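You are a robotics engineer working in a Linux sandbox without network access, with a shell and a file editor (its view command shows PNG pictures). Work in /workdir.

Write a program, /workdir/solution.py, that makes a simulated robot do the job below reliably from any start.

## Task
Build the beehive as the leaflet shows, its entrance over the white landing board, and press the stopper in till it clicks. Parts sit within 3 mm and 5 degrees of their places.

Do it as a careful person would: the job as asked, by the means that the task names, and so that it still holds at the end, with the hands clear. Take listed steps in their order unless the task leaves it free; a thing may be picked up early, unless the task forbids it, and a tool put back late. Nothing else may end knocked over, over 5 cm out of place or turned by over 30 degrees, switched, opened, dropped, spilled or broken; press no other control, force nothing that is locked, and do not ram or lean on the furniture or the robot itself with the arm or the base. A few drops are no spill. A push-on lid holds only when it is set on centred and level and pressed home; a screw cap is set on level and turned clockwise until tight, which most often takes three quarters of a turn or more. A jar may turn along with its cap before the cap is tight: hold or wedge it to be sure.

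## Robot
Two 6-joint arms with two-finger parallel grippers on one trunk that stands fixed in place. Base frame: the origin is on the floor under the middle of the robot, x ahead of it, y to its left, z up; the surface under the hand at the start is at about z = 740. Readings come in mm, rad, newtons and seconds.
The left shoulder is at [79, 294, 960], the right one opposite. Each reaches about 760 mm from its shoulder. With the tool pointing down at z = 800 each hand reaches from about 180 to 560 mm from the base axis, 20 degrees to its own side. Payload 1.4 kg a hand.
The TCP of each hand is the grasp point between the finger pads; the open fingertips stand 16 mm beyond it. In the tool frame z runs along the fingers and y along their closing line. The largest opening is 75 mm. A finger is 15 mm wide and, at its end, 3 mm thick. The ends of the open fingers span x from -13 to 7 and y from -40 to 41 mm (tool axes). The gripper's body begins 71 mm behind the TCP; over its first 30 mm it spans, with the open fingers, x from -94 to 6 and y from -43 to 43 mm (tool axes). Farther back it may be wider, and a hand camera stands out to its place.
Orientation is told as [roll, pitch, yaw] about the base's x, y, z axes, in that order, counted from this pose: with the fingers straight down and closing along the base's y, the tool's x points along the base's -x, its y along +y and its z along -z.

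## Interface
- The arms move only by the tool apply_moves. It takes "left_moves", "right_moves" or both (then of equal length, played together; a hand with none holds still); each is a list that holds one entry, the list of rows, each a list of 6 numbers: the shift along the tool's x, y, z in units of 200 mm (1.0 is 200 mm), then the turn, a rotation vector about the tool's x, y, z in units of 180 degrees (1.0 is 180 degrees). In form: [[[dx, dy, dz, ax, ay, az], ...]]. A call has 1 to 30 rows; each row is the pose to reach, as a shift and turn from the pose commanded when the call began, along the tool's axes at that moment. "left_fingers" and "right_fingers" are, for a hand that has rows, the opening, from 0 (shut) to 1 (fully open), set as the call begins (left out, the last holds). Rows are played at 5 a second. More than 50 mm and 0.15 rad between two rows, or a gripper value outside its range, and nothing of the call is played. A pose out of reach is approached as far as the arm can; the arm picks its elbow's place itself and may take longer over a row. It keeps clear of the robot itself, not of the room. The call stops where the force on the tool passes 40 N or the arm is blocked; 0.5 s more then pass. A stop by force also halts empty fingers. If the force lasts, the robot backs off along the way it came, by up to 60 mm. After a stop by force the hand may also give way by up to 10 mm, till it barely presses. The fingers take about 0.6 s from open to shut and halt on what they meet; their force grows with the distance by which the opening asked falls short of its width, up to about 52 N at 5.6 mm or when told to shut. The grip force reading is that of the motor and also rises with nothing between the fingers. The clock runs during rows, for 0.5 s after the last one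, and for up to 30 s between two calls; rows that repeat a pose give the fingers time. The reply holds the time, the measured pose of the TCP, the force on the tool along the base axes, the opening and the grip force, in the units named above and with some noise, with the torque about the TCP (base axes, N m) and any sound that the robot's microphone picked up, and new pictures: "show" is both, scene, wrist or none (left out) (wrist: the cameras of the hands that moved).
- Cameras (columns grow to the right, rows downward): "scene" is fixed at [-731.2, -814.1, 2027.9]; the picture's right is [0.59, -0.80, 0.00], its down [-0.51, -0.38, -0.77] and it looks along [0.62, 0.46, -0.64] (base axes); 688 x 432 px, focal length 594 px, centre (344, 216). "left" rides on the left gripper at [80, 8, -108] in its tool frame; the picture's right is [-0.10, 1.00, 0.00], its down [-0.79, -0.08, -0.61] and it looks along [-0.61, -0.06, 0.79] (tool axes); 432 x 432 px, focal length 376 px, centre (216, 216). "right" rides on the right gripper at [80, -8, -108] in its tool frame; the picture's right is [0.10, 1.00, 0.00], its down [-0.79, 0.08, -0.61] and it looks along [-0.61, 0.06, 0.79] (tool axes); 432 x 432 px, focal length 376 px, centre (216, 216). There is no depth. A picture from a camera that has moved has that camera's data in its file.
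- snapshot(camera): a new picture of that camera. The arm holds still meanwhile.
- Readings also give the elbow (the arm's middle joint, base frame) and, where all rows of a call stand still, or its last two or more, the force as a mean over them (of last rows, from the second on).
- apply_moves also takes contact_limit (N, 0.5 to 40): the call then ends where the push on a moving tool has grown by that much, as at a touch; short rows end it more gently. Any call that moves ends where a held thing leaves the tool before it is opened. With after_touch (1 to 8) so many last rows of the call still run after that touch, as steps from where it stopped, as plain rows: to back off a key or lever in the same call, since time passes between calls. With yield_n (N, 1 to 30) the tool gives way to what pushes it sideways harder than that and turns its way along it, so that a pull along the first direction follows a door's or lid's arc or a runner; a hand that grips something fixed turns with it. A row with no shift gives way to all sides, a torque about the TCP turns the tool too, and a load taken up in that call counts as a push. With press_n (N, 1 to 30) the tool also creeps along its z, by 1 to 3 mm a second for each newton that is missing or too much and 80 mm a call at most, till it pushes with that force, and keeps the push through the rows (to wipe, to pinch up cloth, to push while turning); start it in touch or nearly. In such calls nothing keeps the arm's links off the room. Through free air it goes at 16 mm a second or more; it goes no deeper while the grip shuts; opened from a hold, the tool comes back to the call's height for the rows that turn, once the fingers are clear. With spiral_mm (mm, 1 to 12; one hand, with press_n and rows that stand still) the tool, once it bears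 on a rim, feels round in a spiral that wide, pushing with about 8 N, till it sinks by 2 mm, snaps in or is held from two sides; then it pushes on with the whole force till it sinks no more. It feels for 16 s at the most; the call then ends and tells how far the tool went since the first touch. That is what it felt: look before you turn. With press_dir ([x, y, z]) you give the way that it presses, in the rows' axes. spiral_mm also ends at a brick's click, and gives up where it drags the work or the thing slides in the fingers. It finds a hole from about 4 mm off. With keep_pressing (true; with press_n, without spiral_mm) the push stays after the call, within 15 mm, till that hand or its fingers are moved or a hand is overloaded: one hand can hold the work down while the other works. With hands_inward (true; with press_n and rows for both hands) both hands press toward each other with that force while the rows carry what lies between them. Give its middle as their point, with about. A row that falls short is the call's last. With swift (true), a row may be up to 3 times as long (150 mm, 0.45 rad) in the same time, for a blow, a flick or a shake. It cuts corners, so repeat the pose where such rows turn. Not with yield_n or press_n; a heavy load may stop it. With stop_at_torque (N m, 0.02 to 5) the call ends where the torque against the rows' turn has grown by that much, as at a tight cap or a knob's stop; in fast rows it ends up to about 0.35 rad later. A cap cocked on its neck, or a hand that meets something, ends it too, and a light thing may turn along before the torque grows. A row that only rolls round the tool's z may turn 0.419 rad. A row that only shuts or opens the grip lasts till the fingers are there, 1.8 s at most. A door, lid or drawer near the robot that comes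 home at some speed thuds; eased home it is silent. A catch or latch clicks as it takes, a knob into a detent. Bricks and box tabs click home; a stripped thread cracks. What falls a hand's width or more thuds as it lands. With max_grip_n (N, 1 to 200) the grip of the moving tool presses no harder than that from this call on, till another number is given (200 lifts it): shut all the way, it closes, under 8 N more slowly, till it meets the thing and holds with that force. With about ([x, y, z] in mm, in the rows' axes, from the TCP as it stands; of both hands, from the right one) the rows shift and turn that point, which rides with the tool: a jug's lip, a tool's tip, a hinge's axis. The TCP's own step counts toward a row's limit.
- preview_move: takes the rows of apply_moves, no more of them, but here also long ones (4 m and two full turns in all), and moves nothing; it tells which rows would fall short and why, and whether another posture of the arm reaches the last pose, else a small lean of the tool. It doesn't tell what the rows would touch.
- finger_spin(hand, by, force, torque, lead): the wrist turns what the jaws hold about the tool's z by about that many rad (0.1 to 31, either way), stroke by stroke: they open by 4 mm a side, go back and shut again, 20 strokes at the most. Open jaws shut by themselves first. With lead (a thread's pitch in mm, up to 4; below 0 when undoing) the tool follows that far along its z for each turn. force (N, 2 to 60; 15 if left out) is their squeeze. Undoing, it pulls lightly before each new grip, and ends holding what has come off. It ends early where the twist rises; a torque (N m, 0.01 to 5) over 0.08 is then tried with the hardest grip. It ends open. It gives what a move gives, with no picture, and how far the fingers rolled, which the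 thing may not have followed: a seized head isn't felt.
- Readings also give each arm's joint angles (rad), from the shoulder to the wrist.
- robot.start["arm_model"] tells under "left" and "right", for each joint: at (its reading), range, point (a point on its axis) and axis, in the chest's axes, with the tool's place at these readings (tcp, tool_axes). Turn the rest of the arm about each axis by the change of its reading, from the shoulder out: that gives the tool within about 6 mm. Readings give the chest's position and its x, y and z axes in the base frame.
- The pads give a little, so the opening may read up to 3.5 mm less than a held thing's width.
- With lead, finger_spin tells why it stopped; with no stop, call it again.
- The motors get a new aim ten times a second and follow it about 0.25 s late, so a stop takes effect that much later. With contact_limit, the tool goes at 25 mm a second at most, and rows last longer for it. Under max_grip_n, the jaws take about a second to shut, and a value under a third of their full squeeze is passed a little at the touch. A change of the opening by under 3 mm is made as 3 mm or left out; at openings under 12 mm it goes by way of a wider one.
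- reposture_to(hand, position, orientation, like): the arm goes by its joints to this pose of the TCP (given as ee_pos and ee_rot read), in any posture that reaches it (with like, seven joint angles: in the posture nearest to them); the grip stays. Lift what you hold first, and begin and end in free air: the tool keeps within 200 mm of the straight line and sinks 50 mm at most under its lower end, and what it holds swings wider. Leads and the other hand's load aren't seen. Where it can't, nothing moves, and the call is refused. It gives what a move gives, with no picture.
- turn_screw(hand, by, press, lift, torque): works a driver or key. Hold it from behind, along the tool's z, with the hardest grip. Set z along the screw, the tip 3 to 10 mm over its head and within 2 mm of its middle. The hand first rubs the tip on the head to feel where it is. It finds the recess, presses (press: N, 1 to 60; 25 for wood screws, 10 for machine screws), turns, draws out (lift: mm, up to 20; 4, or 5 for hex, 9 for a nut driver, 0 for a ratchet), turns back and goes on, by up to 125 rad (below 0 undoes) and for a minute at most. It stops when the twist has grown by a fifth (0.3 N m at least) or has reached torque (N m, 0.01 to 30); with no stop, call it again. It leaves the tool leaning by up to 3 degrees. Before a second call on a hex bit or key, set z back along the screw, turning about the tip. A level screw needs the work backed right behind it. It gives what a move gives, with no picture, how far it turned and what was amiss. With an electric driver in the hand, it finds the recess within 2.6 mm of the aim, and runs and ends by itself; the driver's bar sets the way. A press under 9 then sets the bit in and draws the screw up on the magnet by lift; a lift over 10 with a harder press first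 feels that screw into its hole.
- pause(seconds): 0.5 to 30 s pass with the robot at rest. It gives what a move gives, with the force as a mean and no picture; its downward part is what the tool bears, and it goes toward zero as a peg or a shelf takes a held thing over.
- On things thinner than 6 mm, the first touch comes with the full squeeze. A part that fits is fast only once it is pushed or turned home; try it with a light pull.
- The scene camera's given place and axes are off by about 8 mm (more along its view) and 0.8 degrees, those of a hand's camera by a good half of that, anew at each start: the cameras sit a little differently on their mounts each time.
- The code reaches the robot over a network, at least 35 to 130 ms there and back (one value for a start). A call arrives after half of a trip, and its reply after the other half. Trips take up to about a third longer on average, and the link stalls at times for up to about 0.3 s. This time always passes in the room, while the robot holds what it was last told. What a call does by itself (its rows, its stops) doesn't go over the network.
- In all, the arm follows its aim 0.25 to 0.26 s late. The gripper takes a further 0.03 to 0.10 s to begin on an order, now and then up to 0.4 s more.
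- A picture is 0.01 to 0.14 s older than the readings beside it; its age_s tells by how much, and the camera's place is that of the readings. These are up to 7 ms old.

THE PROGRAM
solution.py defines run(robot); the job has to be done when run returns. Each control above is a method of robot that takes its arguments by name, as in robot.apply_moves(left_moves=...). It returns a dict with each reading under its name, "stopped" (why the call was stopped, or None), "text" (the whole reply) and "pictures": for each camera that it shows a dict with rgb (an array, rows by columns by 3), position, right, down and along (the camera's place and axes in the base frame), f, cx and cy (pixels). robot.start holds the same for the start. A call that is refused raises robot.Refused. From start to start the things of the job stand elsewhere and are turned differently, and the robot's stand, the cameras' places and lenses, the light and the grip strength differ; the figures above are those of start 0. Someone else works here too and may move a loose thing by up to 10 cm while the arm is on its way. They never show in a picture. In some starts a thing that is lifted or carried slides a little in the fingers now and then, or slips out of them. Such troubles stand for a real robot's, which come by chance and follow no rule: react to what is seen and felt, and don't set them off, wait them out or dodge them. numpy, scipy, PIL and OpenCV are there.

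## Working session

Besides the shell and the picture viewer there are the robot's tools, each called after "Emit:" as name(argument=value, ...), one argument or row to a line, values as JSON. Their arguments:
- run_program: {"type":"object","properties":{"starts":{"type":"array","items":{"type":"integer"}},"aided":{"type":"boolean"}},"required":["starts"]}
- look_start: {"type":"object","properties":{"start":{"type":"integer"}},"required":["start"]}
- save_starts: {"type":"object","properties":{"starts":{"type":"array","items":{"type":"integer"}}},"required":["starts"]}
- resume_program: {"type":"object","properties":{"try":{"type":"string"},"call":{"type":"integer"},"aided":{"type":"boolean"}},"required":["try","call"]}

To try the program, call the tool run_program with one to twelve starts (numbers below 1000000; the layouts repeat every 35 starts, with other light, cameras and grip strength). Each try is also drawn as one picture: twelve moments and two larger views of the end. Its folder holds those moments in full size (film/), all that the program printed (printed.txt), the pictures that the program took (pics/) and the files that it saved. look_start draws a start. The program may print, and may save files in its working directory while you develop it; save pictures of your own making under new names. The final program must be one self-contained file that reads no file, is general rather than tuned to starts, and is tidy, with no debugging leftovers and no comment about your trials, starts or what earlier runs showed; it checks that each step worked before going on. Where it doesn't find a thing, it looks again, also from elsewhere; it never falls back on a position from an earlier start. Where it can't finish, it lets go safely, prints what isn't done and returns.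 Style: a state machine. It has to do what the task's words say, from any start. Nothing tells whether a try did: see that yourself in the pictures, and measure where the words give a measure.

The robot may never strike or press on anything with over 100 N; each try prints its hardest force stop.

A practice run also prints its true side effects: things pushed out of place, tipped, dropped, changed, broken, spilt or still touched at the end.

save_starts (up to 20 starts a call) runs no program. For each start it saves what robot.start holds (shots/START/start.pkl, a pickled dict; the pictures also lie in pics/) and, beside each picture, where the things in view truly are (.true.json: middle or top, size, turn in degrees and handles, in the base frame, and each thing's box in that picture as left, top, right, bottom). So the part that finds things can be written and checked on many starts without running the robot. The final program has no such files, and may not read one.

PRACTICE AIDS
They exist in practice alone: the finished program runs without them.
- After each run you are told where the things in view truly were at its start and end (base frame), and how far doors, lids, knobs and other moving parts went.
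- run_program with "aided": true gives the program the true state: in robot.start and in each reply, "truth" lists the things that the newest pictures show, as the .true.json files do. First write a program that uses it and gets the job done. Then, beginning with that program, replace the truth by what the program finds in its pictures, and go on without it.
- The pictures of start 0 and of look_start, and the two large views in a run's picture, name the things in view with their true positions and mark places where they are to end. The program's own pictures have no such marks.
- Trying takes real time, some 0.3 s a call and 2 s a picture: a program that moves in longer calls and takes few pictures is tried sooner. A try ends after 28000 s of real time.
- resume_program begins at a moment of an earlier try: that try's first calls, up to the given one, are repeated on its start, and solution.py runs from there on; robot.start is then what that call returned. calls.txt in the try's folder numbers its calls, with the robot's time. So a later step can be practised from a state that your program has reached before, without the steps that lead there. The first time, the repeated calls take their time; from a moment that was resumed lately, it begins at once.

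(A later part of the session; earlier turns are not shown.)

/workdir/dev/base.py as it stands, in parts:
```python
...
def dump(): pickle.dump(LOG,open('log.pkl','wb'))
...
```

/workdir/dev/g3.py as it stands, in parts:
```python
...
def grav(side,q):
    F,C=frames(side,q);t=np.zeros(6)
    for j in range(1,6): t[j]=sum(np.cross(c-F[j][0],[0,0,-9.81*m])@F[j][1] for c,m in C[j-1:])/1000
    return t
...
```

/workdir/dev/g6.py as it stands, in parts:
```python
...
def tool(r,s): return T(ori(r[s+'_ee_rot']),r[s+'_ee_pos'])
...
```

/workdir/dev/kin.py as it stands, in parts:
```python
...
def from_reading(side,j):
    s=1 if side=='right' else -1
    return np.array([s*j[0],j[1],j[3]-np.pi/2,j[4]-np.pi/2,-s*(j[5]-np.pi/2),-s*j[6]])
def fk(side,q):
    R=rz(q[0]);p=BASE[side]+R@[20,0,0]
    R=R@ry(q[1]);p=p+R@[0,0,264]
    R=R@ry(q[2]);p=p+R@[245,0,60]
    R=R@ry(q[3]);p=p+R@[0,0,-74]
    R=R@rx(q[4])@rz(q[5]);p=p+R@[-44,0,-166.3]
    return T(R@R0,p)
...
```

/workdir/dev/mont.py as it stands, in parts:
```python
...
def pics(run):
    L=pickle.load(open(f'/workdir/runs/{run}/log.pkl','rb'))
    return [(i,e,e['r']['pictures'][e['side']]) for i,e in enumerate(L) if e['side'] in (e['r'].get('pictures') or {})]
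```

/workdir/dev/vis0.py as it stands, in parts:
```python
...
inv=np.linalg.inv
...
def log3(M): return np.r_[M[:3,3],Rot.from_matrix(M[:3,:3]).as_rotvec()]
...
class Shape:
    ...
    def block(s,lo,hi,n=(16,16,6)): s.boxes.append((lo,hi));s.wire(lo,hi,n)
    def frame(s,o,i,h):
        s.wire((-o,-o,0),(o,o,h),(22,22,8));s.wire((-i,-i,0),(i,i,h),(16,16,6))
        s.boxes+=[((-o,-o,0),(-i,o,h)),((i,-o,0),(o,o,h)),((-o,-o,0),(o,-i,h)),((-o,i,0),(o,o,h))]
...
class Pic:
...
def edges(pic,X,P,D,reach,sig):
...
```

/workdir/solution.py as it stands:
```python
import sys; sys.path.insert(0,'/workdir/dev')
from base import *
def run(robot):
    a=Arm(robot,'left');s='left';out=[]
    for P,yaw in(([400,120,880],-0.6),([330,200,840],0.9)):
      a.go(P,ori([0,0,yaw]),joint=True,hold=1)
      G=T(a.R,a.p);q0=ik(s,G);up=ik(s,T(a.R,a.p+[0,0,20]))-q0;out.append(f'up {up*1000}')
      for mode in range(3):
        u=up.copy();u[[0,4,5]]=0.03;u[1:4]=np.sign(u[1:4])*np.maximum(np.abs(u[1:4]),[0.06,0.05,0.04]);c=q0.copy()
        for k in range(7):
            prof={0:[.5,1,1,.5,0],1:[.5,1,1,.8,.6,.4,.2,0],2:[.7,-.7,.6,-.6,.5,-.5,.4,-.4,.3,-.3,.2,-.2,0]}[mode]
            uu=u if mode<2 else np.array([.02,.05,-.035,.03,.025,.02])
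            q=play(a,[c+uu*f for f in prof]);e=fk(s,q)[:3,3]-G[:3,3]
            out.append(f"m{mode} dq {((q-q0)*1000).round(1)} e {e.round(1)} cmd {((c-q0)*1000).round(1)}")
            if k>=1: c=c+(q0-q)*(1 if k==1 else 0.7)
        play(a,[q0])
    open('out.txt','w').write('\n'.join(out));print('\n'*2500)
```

```bash
cd /workdir; cat > dev/h2.py <<'E'
import sys;sys.path.insert(0,'/workdir/dev')
from g3 import *
for run in('004_start0','005_start9','006_start9'):
  try: L=pickle.load(open(f'/workdir/runs/{run}/log.pkl','rb'))
  except Exception as e: print(e);continue
  for side in('left','right'):
    D=[];prev=None
    for e in L:
        if e['side']!=side: continue
        q=from_reading(side,e['r'][side+'_joint angles']);c=ik(side,e['cmd'])
        if prev is not None and c is not None and not e['r']['stopped']: D.append((c-q,q-prev,grav(side,q)))
        prev=q
    if len(D)<8: continue
    lag,dq,g=map(np.array,zip(*D))
    for j in range(6):
        k=np.abs(dq[:,j])>0.04;d=np.sign(dq[k,j]);A=np.c_[np.ones(k.sum()),g[k,j],d,d*np.abs(g[k,j])]
        x=np.linalg.solve(A.T@A+np.diag([0,1e-2,0,1e-2]),A.T@lag[k,j]*1000)
        print(run,side,j,k.sum(),'tau',g[k,j].min().round(2),g[k,j].max().round(2),'b,sag,F,Ft',x,'rms',(lag[k,j]*1000-A@x).std().round(2))
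E
python3 dev/h2.py
```

```text
[Errno 2] No such file or directory: '/workdir/runs/004_start0/log.pkl'
005_start9 left 0 24 tau 0.0 0.0 b,sag,F,Ft [0.83 0.   4.82 0.  ] rms 3.05
005_start9 left 1 31 tau 3.0 11.7 b,sag,F,Ft [-14.75   0.13   3.04   0.97] rms 5.41
005_start9 left 2 37 tau 4.88 5.45 b,sag,F,Ft [-51.57  11.12  75.65 -13.19] rms 4.32
005_start9 left 3 32 tau -0.04 0.53 b,sag,F,Ft [-3.86 -4.84  9.26 -5.82] rms 3.52
005_start9 left 4 21 tau -0.16 0.15 b,sag,F,Ft [-9.1  -2.6   9.21 15.02] rms 3.48
005_start9 left 5 36 tau -0.01 0.01 b,sag,F,Ft [-6.35 -0.59  8.42  0.26] rms 3.66
005_start9 right 0 26 tau 0.0 0.0 b,sag,F,Ft [2.05 0.   5.59 0.  ] rms 2.04
005_start9 right 1 28 tau 2.68 12.67 b,sag,F,Ft [-3.7  -0.14  5.25  0.94] rms 2.59
005_start9 right 2 29 tau 3.8 5.42 b,sag,F,Ft [-1.23  0.35 12.36 -1.  ] rms 4.72
005_start9 right 3 28 tau -0.19 0.54 b,sag,F,Ft [ 1.18  1.66 11.85 -5.33] rms 4.36
005_start9 right 4 20 tau -0.16 0.16 b,sag,F,Ft [ 4.04 -1.44  8.07  5.16] rms 2.19
005_start9 right 5 31 tau -0.01 0.01 b,sag,F,Ft [-0.01  1.    7.61 -0.46] rms 2.58Traceback (most recent call last):
  File "/workdir/dev/h2.py", line 17, in <module>
    x=np.linalg.solve(A.T@A+np.diag([0,1e-2,0,1e-2]),A.T@lag[k,j]*1000)
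    r = gufunc(a, b, signature=signature)
    raise LinAlgError("Singular matrix")
numpy.linalg.LinAlgError: Singular matrix
```

```bash
cd /workdir; cat runs/008_start9/out.txt | cut -c1-150
```

```text
up [  0.   -13.63 -57.97  71.59   0.     0.  ]
m0 dq [  9.9   5.6 -22.1  16.4  10.4  10.5] e [4.1 3.6 3.3] cmd [0. 0. 0. 0. 0. 0.]
m0 dq [  6.5   5.6 -18.1  12.4  10.2   7.5] e [3.4 2.6 2.3] cmd [0. 0. 0. 0. 0. 0.]
m0 dq [-0.2 -1.3  0.9 -2.7  3.3  3.5] e [0.6 0.1 0.2] cmd [ -6.5  -5.6  18.1 -12.4 -10.2  -7.5]
m0 dq [  1.6   5.8 -12.8   9.5  -1.8  -1.5] e [ 1.  -0.1  0.9] cmd [ -6.4  -4.7  17.5 -10.5 -12.6  -9.9]
m0 dq [ 1.2 -6.4 11.4 -6.2  0.1  0.6] e [-0.9  1.  -0.3] cmd [ -7.5  -8.8  26.4 -17.2 -11.3  -8.9]
m0 dq [-1.2 -0.1 -1.8  2.2  1.9  2.6] e [-0.1 -0.2  0.5] cmd [ -8.4  -4.3  18.5 -12.9 -11.4  -9.3]
m0 dq [-0.  -3.1  4.9 -3.1  0.4 -1.6] e [-0.3  0.3 -0. ] cmd [ -7.5  -4.2  19.7 -14.4 -12.7 -11.1]
m1 dq [  8.6   5.6 -19.8  16.6   7.2   8.5] e [3.  3.1 2.8] cmd [0. 0. 0. 0. 0. 0.]
m1 dq [  7.8   2.8 -16.8  14.5   9.9   8.6] e [2.9 3.3 3.1] cmd [0. 0. 0. 0. 0. 0.]
m1 dq [ 0.4  2.7 -0.9  2.5  5.6  2.4] e [-0.   1.1 -0.6] cmd [ -7.8  -2.8  16.8 -14.5  -9.9  -8.6]
m1 dq [-0.6 -1.4  2.8 -4.7  0.2 -3.5] e [ 0.4 -0.3 -0.2] cmd [ -8.   -4.7  17.4 -16.3 -13.8 -10.3]
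m1 dq [ 0.7  1.8 -3.6  4.4  1.9  0.6] e [0.1 0.6 0.3] cmd [ -7.6  -3.7  15.5 -13.  -13.9  -7.8]
m1 dq [ 2.8 -2.3  1.9 -3.  -3.7  0.5] e [0.5 0.2 0.3] cmd [ -8.1  -4.9  18.  -16.1 -15.2  -8.3]
m1 dq [-2.7  2.8 -0.7  0.6  3.1  2.5] e [-0.5 -0.5 -0.8] cmd [-10.1  -3.4  16.7 -14.  -12.6  -8.6]
m2 dq [  5.7  18.3 -10.1   9.5   2.9   2.6] e [ 0.4  2.7 -4.2] cmd [0. 0. 0. 0. 0. 0.]
m2 dq [  6.2  21.2 -11.3   5.5   3.1   0.5] e [ 1.5  2.4 -5.2] cmd [0. 0. 0. 0. 0. 0.]
m2 dq [-3.5  1.5  2.2  0.4  2.7  0.4] e [-1.2 -0.4 -1. ] cmd [ -6.2 -21.2  11.3  -5.5  -3.1  -0.5]
m2 dq [ 1.4 -1.6  0.6  0.2 -1.8 -1.5] e [0.1 0.3 0.4] cmd [ -3.7 -22.2   9.7  -5.8  -4.9  -0.8]
m2 dq [ 1.  -2.9  3.7 -2.4 -4.   0.6] e [-0.4 -0.2  0.2] cmd [ -4.8 -21.1   9.3  -6.   -3.7   0.2]
m2 dq [-2.2  0.8 -0.2 -0.9  3.3  3.5] e [-0.  -0.5 -0.3] cmd [ -5.4 -19.1   6.7  -4.2  -0.8  -0.2]
m2 dq [ 1.4 -0.2 -1.1 -1.  -3.8 -3.5] e [ 0.6 -0.2  0.2] cmd [ -3.9 -19.6   6.9  -3.6  -3.2  -2.6]
up [  0.   -39.07 -40.59  79.66   0.     0.  ]
m0 dq [  8.3   1.1 -10.    9.8  12.5  10. ] e [2.8 3.7 1.4] cmd [0. 0. 0. 0. 0. 0.]
m0 dq [  5.3   6.3 -13.9  13.5  13.8  12.1] e [2.6 3.1 0.8] cmd [0. 0. 0. 0. 0. 0.]
m0 dq [ 1.6 -2.6  4.8 -0.8  3.  -1.8] e [-1.1  1.3 -0.4] cmd [ -5.3  -6.3  13.9 -13.5 -13.8 -12.1]
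m0 dq [ 0.2  0.9  2.1 -6.  -2.2  0.1] e [ 0.5 -0.4 -0.7] cmd [ -6.4  -4.4  10.5 -12.9 -15.9 -10.8]
m0 dq [ 1.3 -2.6  0.  -2.6 -1.6  2.1] e [ 1.1 -0.1  0.7] cmd [ -6.6  -5.1   9.1  -8.7 -14.4 -10.9]
m0 dq [-1.1  1.9 -8.8  9.9  0.1  0. ] e [ 0.5 -0.4  1.4] cmd [ -7.5  -3.2   9.   -6.9 -13.3 -12.3]
m0 dq [-0.8  4.3 -1.3  1.   0.3  2. ] e [-0.2 -0.2 -0.9] cmd [ -6.7  -4.6  15.2 -13.8 -13.4 -12.4]
m1 dq [ 5.5  0.7 -8.2  6.7 16.  14.1] e [2.9 3.4 0.9] cmd [0. 0. 0. 0. 0. 0.]
m1 dq [  5.5   6.3 -12.5  11.8  15.9  12.1] e [2.6 3.5 0.4] cmd [0. 0. 0. 0. 0. 0.]
m1 dq [-3.3 -1.1 -2.6  2.2 -0.   0.2] e [ 0.2 -1.   0.8] cmd [ -5.5  -6.3  12.5 -11.8 -15.9 -12.1]
m1 dq [ 2.  -5.3  3.6 -3.  -1.6  2.2] e [0.2 0.2 0.7] cmd [ -3.2  -5.6  14.3 -13.4 -15.9 -12.2]
m1 dq [-2.1 -0.9  1.  -0.4  2.5 -2.8] e [-0.4 -0.1 -0.1] cmd [ -4.6  -1.8  11.7 -11.3 -14.8 -13.7]
m1 dq [ 3.5 -0.3  1.3  0.4 -5.  -1.9] e [-0.4  0.3  0. ] cmd [ -3.1  -1.2  11.  -10.9 -16.6 -11.7]
m1 dq [ 1.8  0.6  0.3 -2.5  2.1  4.1] e [ 0.8  0.6 -0.4] cmd [ -5.5  -1.   10.2 -11.2 -13.  -10.4]
m2 dq [ 2.7 16.  -3.8  0.8  7.6  5. ] e [ 0.   2.  -3.8] cmd [0. 0. 0. 0. 0. 0.]
m2 dq [ 2.1 16.4 -5.5  2.8  7.3  4. ] e [ 0.   1.8 -3.5] cmd [0. 0. 0. 0. 0. 0.]
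m2 dq [ 0.4 -4.6  3.6 -2.1 -0.1  0.1] e [-0.2  0.2  0.5] cmd [ -2.1 -16.4   5.5  -2.8  -7.3  -4. ]
m2 dq [ 0.4  2.6 -1.8  0.4 -2.1  2.1] e [ 0.3 -0.3 -0.3] cmd [ -2.4 -13.2   3.   -1.3  -7.2  -4.1]
m2 dq [-2.4 -4.7  3.1 -2.5  2.6 -2. ] e [-0.2 -0.2  0.5] cmd [ -2.7 -15.1   4.2  -1.5  -5.8  -5.6]
m2 dq [ 1.1  0.1 -0.   0.5 -1.8  2.1] e [-0. -0.  0.] cmd [ -1.  -11.8   2.    0.2  -7.6  -4.2]
m2 dq [ 3.1  0.1  1.1  0.7 -1.2 -3. ] e [-0.4  0.8 -0.2] cmd [ -1.7 -11.9   2.   -0.1  -6.3  -5.7]
```

```bash
cd /workdir; cat > dev/h3.py <<'E'
import sys;sys.path.insert(0,'/workdir/dev')
from g3 import *
np.set_printoptions(precision=4,suppress=True,linewidth=170)
for i,e,p in pics('006_start9')[3:]:
    s=e['side'];r=e['r'];q=from_reading(s,r[s+'_joint angles']);M=fk(s,q);Mt=T(ori(r[s+'_ee_rot']),r[s+'_ee_pos'])
    C=T(np.c_[p['right'],p['down'],p['along']],p['position'])
    print(q,r[s+'_ee_pos'],r[s+'_ee_rot'],p['position'],p['along'],p['right'],p['age_s'])
D=[];E=[]
for i,e,p in pics('005_start9'):
    s=e['side'];r=e['r'];q=from_reading(s,r[s+'_joint angles']);M=fk(s,q);Mt=T(ori(r[s+'_ee_rot']),r[s+'_ee_pos']);C=Pic(p).M
    if s=='left': D.append(log3(inv(M)@Mt));E.append(np.r_[log3(inv(Mt)@C),log3(inv(M)@C)])
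print(np.mean(D,0),np.std(D,0));print(np.mean(E,0),np.std(E,0))
print(p.keys());print(e['r']['text'])
E
python3 dev/h3.py
```

```text
[ 0.476   0.276   0.0892 -0.7678  0.6268  0.953 ] [392.0, -51.7, 961.1] [-0.009, -0.73, 1.566] [ 398.8 -183.   989. ] [-0.048   0.9819 -0.1836] [-0.9957 -0.0618 -0.0703] 0.106
[ 0.      0.11    0.4692 -0.5878  0.0088  0.005 ] [304.9, -298.3, 897.7] [0.009, -0.009, 0.005] [ 224.8 -307.7 1005.6] [ 0.614   0.0705 -0.7861] [-0.1043  0.9945  0.0078] 0.122
[ 0.      0.11    0.4692 -0.5878  0.0068  0.005 ] [304.7, -298.6, 897.7] [0.007, -0.007, 0.005] [ 224.6 -307.9 1005.6] [ 0.6135  0.0687 -0.7867] [-0.1037  0.9946  0.0059] 0.122
[ 0.002   0.11    0.4692 -0.5878  0.0048  0.003 ] [304.7, -298.7, 897.7] [0.005, -0.007, 0.006] [ 224.6 -307.4 1005.7] [ 0.6134  0.067  -0.7868] [-0.1032  0.9946  0.0043] 0.1
[ 0.002   0.11    0.4692 -0.5878  0.0038  0.003 ] [304.6, -299.0, 897.7] [0.003, -0.007, 0.006] [ 224.5 -307.4 1005.8] [ 0.6133  0.0655 -0.787 ] [-0.1027  0.9947  0.0027] 0.115
[-0.0211 -0.0151  0.0542 -0.0002 -0.0002 -0.0003] [0.3159 0.2241 0.2619 0.0011 0.001  0.0012]
[  79.7795    7.8598 -107.1704   -0.4957   -0.5464    1.6012   79.7812    7.7981 -107.1026   -0.4961   -0.5463    1.6009] [0.1909 0.2779 0.1857 0.0013 0.0013 0.0009 0.2981 0.2458 0.2527 0.0015 0.0014 0.0012]
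dict_keys(['position', 'right', 'down', 'along', 'f', 'cx', 'cy', 'age_s', 'rgb'])
clock: 260.6
left_ee_pos: [249.8, 480.6, 958.6]
left_ee_rot: [0.016, 0.002, 0.714]
left_ft_force: [0.9, 0.5, 0.5]
left_ft_torque: [0.05, -0.02, 0.01]
left_grip_width: 75.2
left_finger_force: 0.0
left_joint angles: [-0.745, 0.134, 0.0, 1.768, 1.243, 1.587, -0.033]
left_elbow: [101.0, 338.1, 1222.0]
right_ee_pos: [376.9, -63.0, 826.7]
right_ee_rot: [-0.009, -0.368, 2.527]
right_ft_force: [-6.0, -3.6, 0.4]
right_ft_torque: [-0.03, -0.1, -0.06]
right_grip_width: 75.2
right_finger_force: 0.1
right_joint angles: [0.597, 0.644, 0.0, 1.576, 1.049, 1.223, -1.951]
right_elbow: [208.1, -200.1, 1171.0]
right joints allow a turn about the tool's z of: [4.189, 0.0]
chest position: [-0.0, 0.0, 960.1]
chest axes: [[1.0, 0.0, 0.0], [0.0, 1.0, 0.0], [0.0, 0.0, 1.0]]
```

```bash
mkdir -p /workdir/dev/src; cd /workdir/dev/src; cat > a_geometry.py <<'E'
"""Builds the beehive of the leaflet with two arms and their hand cameras.

Every part is found by its colour and measured by fitting its edges. One Kalman filter
holds the parts' poses together with the errors of the arms and of the camera mounts.
A state machine fetches the parts in the leaflet's order, lines each one up by sight,
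sets it in and checks it. Lengths are in mm, angles in rad, poses are 4 x 4 matrices.
"""
import enum
import itertools
from dataclasses import dataclass

import cv2
import numpy as np
from scipy.linalg import block_diag
from scipy.spatial.transform import Rotation

# ---------------------------------------------------------------- geometry

X, Y, Z = 0, 1, 2
TABLE = 740.0
WORK_AREA = np.array([[130.0, -600.0], [900.0, 820.0]])
inv = np.linalg.inv
norm = np.linalg.norm
rad = np.radians


def turn(axis, angle):
    """Poses turned about a coordinate axis."""
    i, j = (axis + 1) % 3, (axis + 2) % 3
    pose = np.zeros(np.shape(angle) + (4, 4)) + np.eye(4)
    pose[..., i, i] = pose[..., j, j] = np.cos(angle)
    pose[..., j, i] = np.sin(angle)
    pose[..., i, j] = -np.sin(angle)
    return pose


def shift(vector):
    """Poses shifted by vectors."""
    pose = np.zeros(np.shape(vector)[:-1] + (4, 4)) + np.eye(4)
    pose[..., :3, 3] = vector
    return pose


def lift(height):
    return shift([0, 0, height])


def as_pose(step):
    """The pose of a shift and a rotation vector."""
    pose = shift(step[:3])
    pose[:3, :3] = Rotation.from_rotvec(step[3:]).as_matrix()
    return pose


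def as_step(pose):
    """The shift and rotation vector of poses."""
    return np.concatenate([pose[..., :3, 3], Rotation.from_matrix(pose[..., :3, :3]).as_rotvec()], -1)


def carry(pose, points):
    """Points moved by poses."""
    return points @ np.swapaxes(pose[..., :3, :3], -1, -2) + pose[..., None, :3, 3]


def adjoint(pose):
    """Takes small steps in a pose's own axes to steps in the base frame."""
    axes, place = pose[:3, :3], pose[:3, 3]
    return np.block([[axes, np.cross(place, axes.T).T], [np.zeros((3, 3)), axes]])


def unit(vectors):
    return vectors / (norm(vectors, axis=-1, keepdims=True) + 1e-12)


def heading(pose):
    return np.arctan2(pose[1, 0], pose[0, 0])


def lean(pose):
    return np.arccos(np.clip(pose[2, 2], -1, 1))


def cuboid(low, high):
    return np.array(list(itertools.product(*zip(low, high))), float)


# ---------------------------------------------------------------- kinematics

DOWN = turn(Y, np.pi)
JOINT_AXES = (Z, Y, Y, Y, X, Z)
LINKS = np.array([[20, 0, 0], [0, 0, 264], [245, 0, 60], [0, 0, -74], [0, 0, 0], [-44, 0, -166.3]])
LINK_MASSES = ((1, 1.5, (0, 0, 132)), (2, 1.0, (125, 0, 55)), (3, 0.45, (0, 0, -55)),
               (4, 0.4, (0, 0, 0)), (5, 0.7, (-5, 0, -80)))
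UPPER_ARM, FOREARM = norm(LINKS[1]), norm(LINKS[2])
ELBOW_STRAIGHT = np.arctan2(60, 245) - np.pi / 2
JOINT_LOW = np.array([-2.0, -1.2, -1.12, -3.1, -1.53, -2.05])
JOINT_HIGH = np.array([2.0, 2.05, 1.48, -0.04, 1.53, 2.05])


def tool_pose(place, bearing, tilt):
    """The tool with its fingers tilted from straight down toward a bearing."""
    return shift(place) @ turn(Z, bearing) @ turn(Y, -tilt) @ DOWN


def chain(root, joints):
    """The frames of the six joints and, last, of the tool."""
    pose, frames = shift(root), []
    for j, axis in enumerate(JOINT_AXES):
        frames.append(pose @ turn(axis, joints[..., j]))
        pose = frames[-1] @ shift(LINKS[j])
    return frames + [pose @ DOWN]


def joint_twists(frames):
    """How each joint moves the tool, as steps in the base frame."""
    axes = np.array([frame[:3, axis] for frame, axis in zip(frames, JOINT_AXES)])
    points = np.array([frame[:3, 3] for frame in frames[:6]])
    return np.c_[np.cross(points, axes), axes].T


def gravity_torques(joints):
    frames = chain(np.zeros(3), joints)
    torques = np.zeros(joints.shape)
    for link, mass, centre in LINK_MASSES:
        place = frames[link] @ np.r_[centre, 1]
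        for j in range(1, link + 1):
            lever, axis = place - frames[j][..., 3], frames[j][..., JOINT_AXES[j]]
            torques[..., j] += 9.81e-3 * mass * (lever[..., X] * axis[..., Y] - lever[..., Y] * axis[..., X])
    return torques


def to_polar(joints):
    """Joint angles as swing, the wrist's radius and height, pitch, yaw and roll."""
    polar = np.array(joints, float)
    upper, fore = joints[..., 1], joints[..., 1] + joints[..., 2] - ELBOW_STRAIGHT
    polar[..., 1] = UPPER_ARM * np.sin(upper) + FOREARM * np.sin(fore)
    polar[..., 2] = UPPER_ARM * np.cos(upper) + FOREARM * np.cos(fore)
    polar[..., 3] = joints[..., 1:4].sum(-1)
    return polar


def from_polar(polar):
    """The reverse of to_polar; out of reach, the arm comes out straight."""
    joints = np.array(polar, float)
    span = np.hypot(polar[..., 1], polar[..., 2])
    bend = np.arccos(np.clip((span ** 2 - UPPER_ARM ** 2 - FOREARM ** 2) / (2 * UPPER_ARM * FOREARM), -1, 1))
    joints[..., 1] = (np.arctan2(polar[..., 1], polar[..., 2])
                      - np.arctan2(FOREARM * np.sin(bend), UPPER_ARM + FOREARM * np.cos(bend)))
    joints[..., 2] = bend + ELBOW_STRAIGHT
    joints[..., 3] = polar[..., 3] - joints[..., 1] - joints[..., 2]
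    return joints


def solve_joints(root, tool):
    """The joint angles that put the tool at these poses."""
    flange = tool @ DOWN @ shift(-LINKS[5])
    wrist = flange[..., :3, 3] - root
    swing = np.arctan2(wrist[..., Y], wrist[..., X])
    rest = turn(Z, -swing) @ flange
    pitch = np.arctan2(rest[..., 0, 2], rest[..., 2, 2])
    return from_polar(np.stack([
        swing,
        np.hypot(wrist[..., X], wrist[..., Y]) - LINKS[0, X] - LINKS[3, Z] * np.sin(pitch),
        wrist[..., Z] - LINKS[3, Z] * np.cos(pitch),
        pitch,
        np.arcsin(np.clip(-rest[..., 1, 2], -1, 1)),
        np.arctan2(rest[..., 1, 0], rest[..., 1, 1])], -1))


def joint_margin(joints):
    """How far the joints are from their nearest limit."""
    return np.minimum(joints - JOINT_LOW, JOINT_HIGH - joints).min(-1)


E
cat > /workdir/dev/t_geo.py <<'E'
import sys;sys.path.insert(0,'/workdir/dev')
exec(open('/workdir/dev/src/a_geometry.py').read())
import kin,g3
rng=np.random.default_rng(0);q=rng.uniform(JOINT_LOW/2,JOINT_HIGH/2,(5,6));root=np.array([60.,300,960])
F=chain(root,q);print(np.abs(F[6][2]-kin.fk('left',q[2])).max(),np.abs(solve_joints(root,F[6])-q).max(),np.abs(from_polar(to_polar(q))-q).max())
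print(gravity_torques(q)[1],g3.grav('left',q[1]))
M=F[6][0];d=np.array([1,2,3,.01,-.02,.03])*1e-3;print(as_step(M@as_pose(d)@inv(M))*1e3,adjoint(M)@d*1e3)
dq=rng.normal(size=6)*1e-5;print(as_step(chain(root,q[0]+dq)[6]@inv(M))*1e3,joint_twists(chain(root,q[0]))@dq*1e3)
for z in(980,1000,1020,1040,1060):
  for tilt in (-5,0,5,10,20):
    rs=[r for r in range(60,500,10) if joint_margin(solve_joints(root,tool_pose([60+r,300,z],0,rad(tilt))))>0.05]
    print(z,tilt,(rs[0],rs[-1]) if rs else None,end='; ')
  print()
E
cd /workdir; python3 dev/t_geo.py
```

```text
1.249000902703301e-16 9.992007221626409e-16 4.440892098500626e-16
[ 0.    8.49  3.77 -0.89 -0.23 -0.01] [ 0.    8.49  3.77 -0.89 -0.23 -0.01]
[ 11.36  30.33 -10.41   0.02   0.     0.03] [ 11.36  30.33 -10.41   0.02   0.     0.03]
[-2.83 -5.1   1.45 -0.   -0.   -0.01] [-2.83 -5.1   1.45 -0.   -0.   -0.01]
980 -5 (100, 310); 980 0 (90, 360); 980 5 (80, 400); 980 10 (70, 440); 980 20 (60, 490); 
1000 -5 (160, 250); 1000 0 (130, 320); 1000 5 (110, 380); 1000 10 (90, 420); 1000 20 (80, 480); 
1020 -5 None; 1020 0 (200, 250); 1020 5 (150, 340); 1020 10 (120, 390); 1020 20 (90, 470); 
1040 -5 None; 1040 0 None; 1040 5 (240, 240); 1040 10 (160, 350); 1040 20 (120, 450); 
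1060 -5 None; 1060 0 None; 1060 5 None; 1060 10 (250, 260); 1060 20 (140, 420); 
```

```bash
cd /workdir/dev/src; cat > c_belief.py <<'E'
# ---------------------------------------------------------------- estimation

class Belief:
    """A Kalman filter over bodies that hang on one another and on the arms."""

    def __init__(self):
        self.cov = np.zeros((0, 0))
        self.members = []

    def enrol(self, member, spread):
        first = len(self.cov)
        self.cov = block_diag(self.cov, np.diag(np.square(spread)))
        self.members.append(member)
        return slice(first, len(self.cov))

    def relative(self, frame, body):
        """How errors of the state show in a body's pose as seen from another."""
        twists = np.zeros((6, len(self.cov)))
        for member, sign in ((body, 1), (frame, -1)):
            while member is not None:
                twists[:, member.slot] += sign * member.twists()
                member = member.parent
        return adjoint(inv(body.pose)) @ twists

    def doubt(self, frame, body):
        slope = self.relative(frame, body)
        return slope @ self.cov @ slope.T

    def absorb(self, frame, body, seen, info, pull):
        """Take in a body's pose as seen from a frame, with the normal equations of its fit."""
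        total = np.zeros(len(self.cov))
        for _ in range(3):
            slope = self.relative(frame, body)
            gap = as_step(inv(body.pose) @ frame.pose @ seen)
            gain = self.cov @ slope.T @ inv(np.eye(6) + info @ slope @ self.cov @ slope.T)
            step = gain @ (info @ (gap + slope @ total) + pull) - total
            for member in self.members:
                member.nudge(step[member.slot])
            total += step
        self.cov -= gain @ info @ slope @ self.cov
        self.cov = (self.cov + self.cov.T) / 2

    def rehang(self, body, parent):
        """Let a body ride on another parent, keeping what is known of it."""
        change = np.eye(len(self.cov))
        change[body.slot] = self.relative(parent, body)
        self.cov = change @ self.cov @ change.T
        body.local = body.pose if parent is None else inv(parent.pose) @ body.pose
        body.parent = parent

    def loosen(self, body, spread, axes=None):
        """Add doubt to a body's pose, along the axes of a pose or those of the base."""
        turned = np.kron(np.eye(2), body.pose[:3, :3].T @ (np.eye(3) if axes is None else axes[:3, :3]))
        self.cov[body.slot, body.slot] += turned @ np.diag(np.square(spread)) @ turned.T

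    def restart(self, body, pose, spread, parent=None):
        """Forget what was known of a body and put it at a pose."""
        self.cov[body.slot] = self.cov[:, body.slot] = 0
        body.parent, body.local = parent, pose if parent is None else inv(parent.pose) @ pose
        self.loosen(body, spread, None if parent is None else parent.pose)

    def fade(self, states, kept, spread):
        """Let some states partly forget their value."""
        self.cov[states] *= kept
        self.cov[:, states] *= kept
        self.cov[states, states] += (1 - kept ** 2) * np.diag(np.square(spread))


class Body:
    """A rigid thing whose pose is estimated relative to a parent."""

    def __init__(self, belief, parent, local, spread):
        self.parent, self.local = parent, local
        self.slot = belief.enrol(self, spread)

    @property
    def pose(self):
        return self.local if self.parent is None else self.parent.pose @ self.local

    def twists(self):
        return adjoint(self.pose)

    def nudge(self, step):
        self.local = self.local @ as_pose(step)


E
cat > d_arm.py <<'E'
# ---------------------------------------------------------------- arms

FULL_OPENING = 75.0
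OFFSET_SPREAD = [0.035] * 6
FLEX_SPREAD = [0, 0.0015, 0.002, 0.008, 0.008, 0]
PLAY_SPREAD = [0.002, 0.001, 0.001, 0.001, 0.001, 0.002]
DRIFT_SPREAD = [0.002, 0.0015, 0.002, 0.003, 0.003, 0.003]
FRICTION = np.array([0.005, 0.004, 0.011, 0.010, 0.009, 0.008])
FRICTION_PER_LOAD = np.array([0, 0.001, 0, 0, 0, 0])
SWAY = np.array([1, 1, -1, 1, 1, -1])
ROW_SHIFT, ROW_TURN, MOST_ROWS = 44.0, 0.135, 28


def camera_pose(shot):
    pose = shift(shot["position"])
    pose[:3, :3] = Rotation.from_matrix(np.c_[shot["right"], shot["down"], shot["along"]]).as_matrix()
    return pose


class Arm:
    """One arm: where it truly is, and how to move its soft, sticking joints exactly."""

    parent = None

    def __init__(self, robot, side, belief):
        self.robot, self.side, self.belief = robot, side, belief
        self.hand = 1 if side == "left" else -1
        self.root = np.array([60.0, 300.0 * self.hand, 960.0])
        self.errors = np.zeros((4, 6))
        self.slot = belief.enrol(self, OFFSET_SPREAD + FLEX_SPREAD + PLAY_SPREAD + DRIFT_SPREAD)
        self.motors = None
        self.sense = np.zeros(6)
        self.slack = np.zeros(6)
        self.read(robot.start)
        self.aim = self.motors.copy()
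        self.command = chain(self.root, self.aim)[-1]
        mount = inv(self.command) @ camera_pose(robot.start["pictures"][side])
        self.camera = Body(belief, self, mount, [5, 5, 6, 0.008, 0.008, 0.008])

    def read(self, reply):
        """Take the joint angles from a reply, sharpened by its reading of the tool's pose."""
        angle, flip = reply[self.side + "_joint angles"], -self.hand
        motors = np.array([flip * angle[0], angle[1], angle[3] - np.pi / 2, angle[4] - np.pi / 2,
                           -flip * (angle[5] - np.pi / 2), -flip * angle[6]])
        tool = shift(reply[self.side + "_ee_pos"])
        tool[:3, :3] = Rotation.from_euler("xyz", reply[self.side + "_ee_rot"]).as_matrix() @ DOWN[:3, :3]
        frames = chain(self.root, motors)
        weight = np.array([0.006] * 3 + [1.0] * 3)
        slope = weight[:, None] * adjoint(inv(frames[-1])) @ joint_twists(frames)
        motors += np.linalg.solve(slope.T @ slope + np.eye(6), slope.T @ (weight * as_step(inv(frames[-1]) @ tool)))
        self.reply, self.opening = reply, max(reply[self.side + "_grip_width"], 0.0)
        self.arrive(motors)

    def arrive(self, motors):
        if self.motors is not None:
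            kept = np.exp(-0.03 - norm(motors - self.motors) / 0.8)
            self.errors[3] *= kept
            self.belief.fade(slice(self.slot.stop - 6, self.slot.stop), kept, DRIFT_SPREAD)
        self.motors = motors
        self.causes = np.array([np.ones(6), gravity_torques(motors), self.sense, np.ones(6)])
        self.nudge(np.zeros(24))

    def nudge(self, step):
        self.errors += step.reshape(4, 6)
        self.joints = self.motors + (self.errors * self.causes).sum(0)
        self.frames = chain(self.root, self.joints)
        self.pose = self.frames[-1]

    def twists(self):
        return (joint_twists(self.frames)[:, None] * self.causes).reshape(6, 24)

    def to_motors(self, joints):
        """The readings at which the joints truly have these angles."""
        offset, flex, play, drift = self.errors
        return joints - offset - flex * gravity_torques(joints) - play * self.sense - drift

    def solve(self, tool):
        return solve_joints(self.root, tool)

    def margin(self, joints):
        return np.minimum(joint_margin(joints), joint_margin(joints - self.errors[0]))

    def friction(self, motors):
        return FRICTION + FRICTION_PER_LOAD * np.abs(gravity_torques(motors))

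    def play(self, aims, opening=None, show=False, **options):
        """Send joint aims, one row each. Tells whether they were played to the end."""
        poses = chain(self.root, np.array(aims))[-1]
        if opening is not None:
            options[self.side + "_fingers"] = float(np.clip(opening / FULL_OPENING, 0, 1))
        while len(poses):
            rows = as_step(inv(self.command) @ poses[:MOST_ROWS]) / np.repeat([200, np.pi], 3)
            count = int(np.argmax(np.r_[norm(rows[:, 3:], axis=1) > 0.8, True]))
            self.command, poses = poses[count - 1], poses[count:]
            options[self.side + "_moves"] = [rows[:count].tolist()]
            self.read(self.robot.apply_moves(show="wrist" if show and not len(poses) else "none", **options))
            if self.reply["stopped"]:
                self.aim, self.sense = self.motors.copy(), np.zeros(6)
                self.command = chain(self.root, self.aim)[-1]
                return False
        self.aim = aims[-1]
        return True

    def follow(self, path, pace=1.0, **options):
        """Move along a close-spaced path of true joint angles, leading each joint by its friction."""
        motors = self.to_motors(np.asarray(path))
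        senses = []
        for step in np.diff(motors, axis=0, prepend=[self.motors]):
            self.sense = np.clip(self.sense + step / 0.003, -1, 1)
            senses.append(self.sense)
        aims = np.vstack([self.aim, motors + self.slack + self.friction(motors) * senses])
        poses = chain(self.root, aims)[-1]
        steps = as_step(inv(poses[:-1]) @ poses[1:])
        effort = np.maximum(norm(steps[:, :3], axis=1) / ROW_SHIFT, norm(steps[:, 3:], axis=1) / ROW_TURN)
        clock = np.r_[0, np.cumsum(effort / pace + 1e-6)]
        speed = np.minimum(np.arange(1, int(clock[-1]) + 3) / 2, 1)
        speed = np.minimum(speed, speed[::-1])
        times = np.cumsum(speed) / speed.sum() * clock[-1]
        travelled = np.abs(motors[-1] - self.motors) > 0.02
        done = self.play(np.array([np.interp(times, clock, aim) for aim in aims.T]).T, **options)
        if done:
            self.slack += 0.6 * travelled * np.clip(motors[-1] - self.motors, -0.03, 0.03)
        return done

    def sway(self, path, strengths, **options):
        """Follow a short path with each joint rocked against its friction, so that none sticks."""
        motors = self.to_motors(np.asarray(path))
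        rocking = np.outer(np.asarray(strengths) * (-1) ** np.arange(len(strengths)), SWAY) * self.friction(motors)
        self.sense = np.zeros(6)
        return self.play(motors + self.slack + rocking, **options)

    def settle(self, joints, **options):
        """Come to rest exactly at true joint angles close by."""
        done = self.sway([joints] * 9, [2.0, 2.0, 1.7, 1.5, 1.3, 1.1, 0.9, 0.6, 0], **options)
        if done:
            self.slack += 0.8 * np.clip(self.to_motors(joints) - self.motors, -0.03, 0.03)
        return done

    def set_fingers(self, opening, **options):
        return self.play([self.aim] * 5, opening=opening, **options)


E
cat > /workdir/dev/harness.py <<'E'


# ---------------------------------------------------------------- DEV HARNESS
import pickle as _pk, time as _tm, traceback as _tb
np.set_printoptions(precision=2, suppress=True, linewidth=170)
class _Rec:
    def __init__(s, robot):
        s.r = robot; s.start = robot.start; s.Refused = robot.Refused; s.log = [('start', {}, robot.start)]; s.truth = {}; s._note(robot.start)
    def _note(s, r):
        got = {}
        for t in r.get('truth') or []: got.setdefault(t['name'], []).append(t)
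        s.truth.update(got); s.fresh = got; s.clock = r.get('clock')
    def __getattr__(s, n):
        def f(**k):
            try: r = getattr(s.r, n)(**k)
            except s.Refused as e:
                s.log.append((n, k, str(e))); raise
            s.log.append((n, k, r)); s._note(r)
            if r.get('stopped'): print('   STOP call', len(s.log) - 1, r['stopped'])
            return r
        return f
_run = run
def run(robot):
    import sys
    global REC
    REC = _Rec(robot); out = sys.stdout; sys.stdout = open('out.txt', 'w', buffering=1); t = _tm.time()
    try: _run(REC)
    except Exception: _tb.print_exc(file=sys.stdout)
    print('real', round(_tm.time() - t), 'cpu', round(_tm.process_time()), 'sim', REC.clock, 'calls', len(REC.log), 'pics', sum(len(r.get('pictures') or {}) for n, k, r in REC.log if isinstance(r, dict)), 'began', _tm.strftime('%H:%M:%S', _tm.localtime(t)))
    sys.stdout = out; _pk.dump(REC.log, open('log.pkl', 'wb'))
    print(''.join(open('out.txt').readlines()[-4:])[-600:])
E
cat > /workdir/dev/x_survey.py <<'E'
SURVEY={'left':[(235,90,985,-0.1,-3),(380,150,1020,-0.1,12),(235,320,985,0,-3),(380,400,1020,0,12),(215,520,985,0.15,0),(330,560,1020,0.3,12)],
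 'right':[(235,-90,985,0.1,-3),(380,-100,1020,0.1,12),(235,-280,985,0,-3),(380,-270,1020,0,12),(215,-450,985,-0.1,0),(380,-430,1020,-0.1,12)]}
def line(a,b,n=30): return from_polar(np.linspace(to_polar(a),to_polar(b),n))
def run(robot):
    B=Belief();arms=[Arm(robot,s,B) for s in('left','right')]
    for a in arms:
        for x,y,z,b,t in SURVEY[a.side]:
            q=a.solve(tool_pose([x,y,z],b,rad(t)));a.follow(line(a.joints,q),opening=0,show=True)
            print(a.side,joint_margin(q).round(2),(a.motors-q)*1000,a.slack*1000)
        for k in range(3):
            a.settle(q,opening=75,show=k==2);print('  settle',(a.motors-q)*1000,a.slack*1000,a.pose[:3,3]-[x,y,z])
E
cd /workdir; cat dev/src/a_geometry.py dev/src/c_belief.py dev/src/d_arm.py dev/x_survey.py dev/harness.py > solution.py; python3 -c "
exec(open('solution.py').read())
for s,h in(('left',1),('right',-1)):
  print([joint_margin(solve_joints(np.array([60,300*h,960]),tool_pose([x,y,z],b,rad(t)))).round(2) for x,y,z,b,t in SURVEY[s]])"
```

```text
[np.float64(0.15), np.float64(0.19), np.float64(0.14), np.float64(0.21), np.float64(0.19), np.float64(0.14)]
[np.float64(0.15), np.float64(0.14), np.float64(0.14), np.float64(0.23), np.float64(0.19), np.float64(0.2)]
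```

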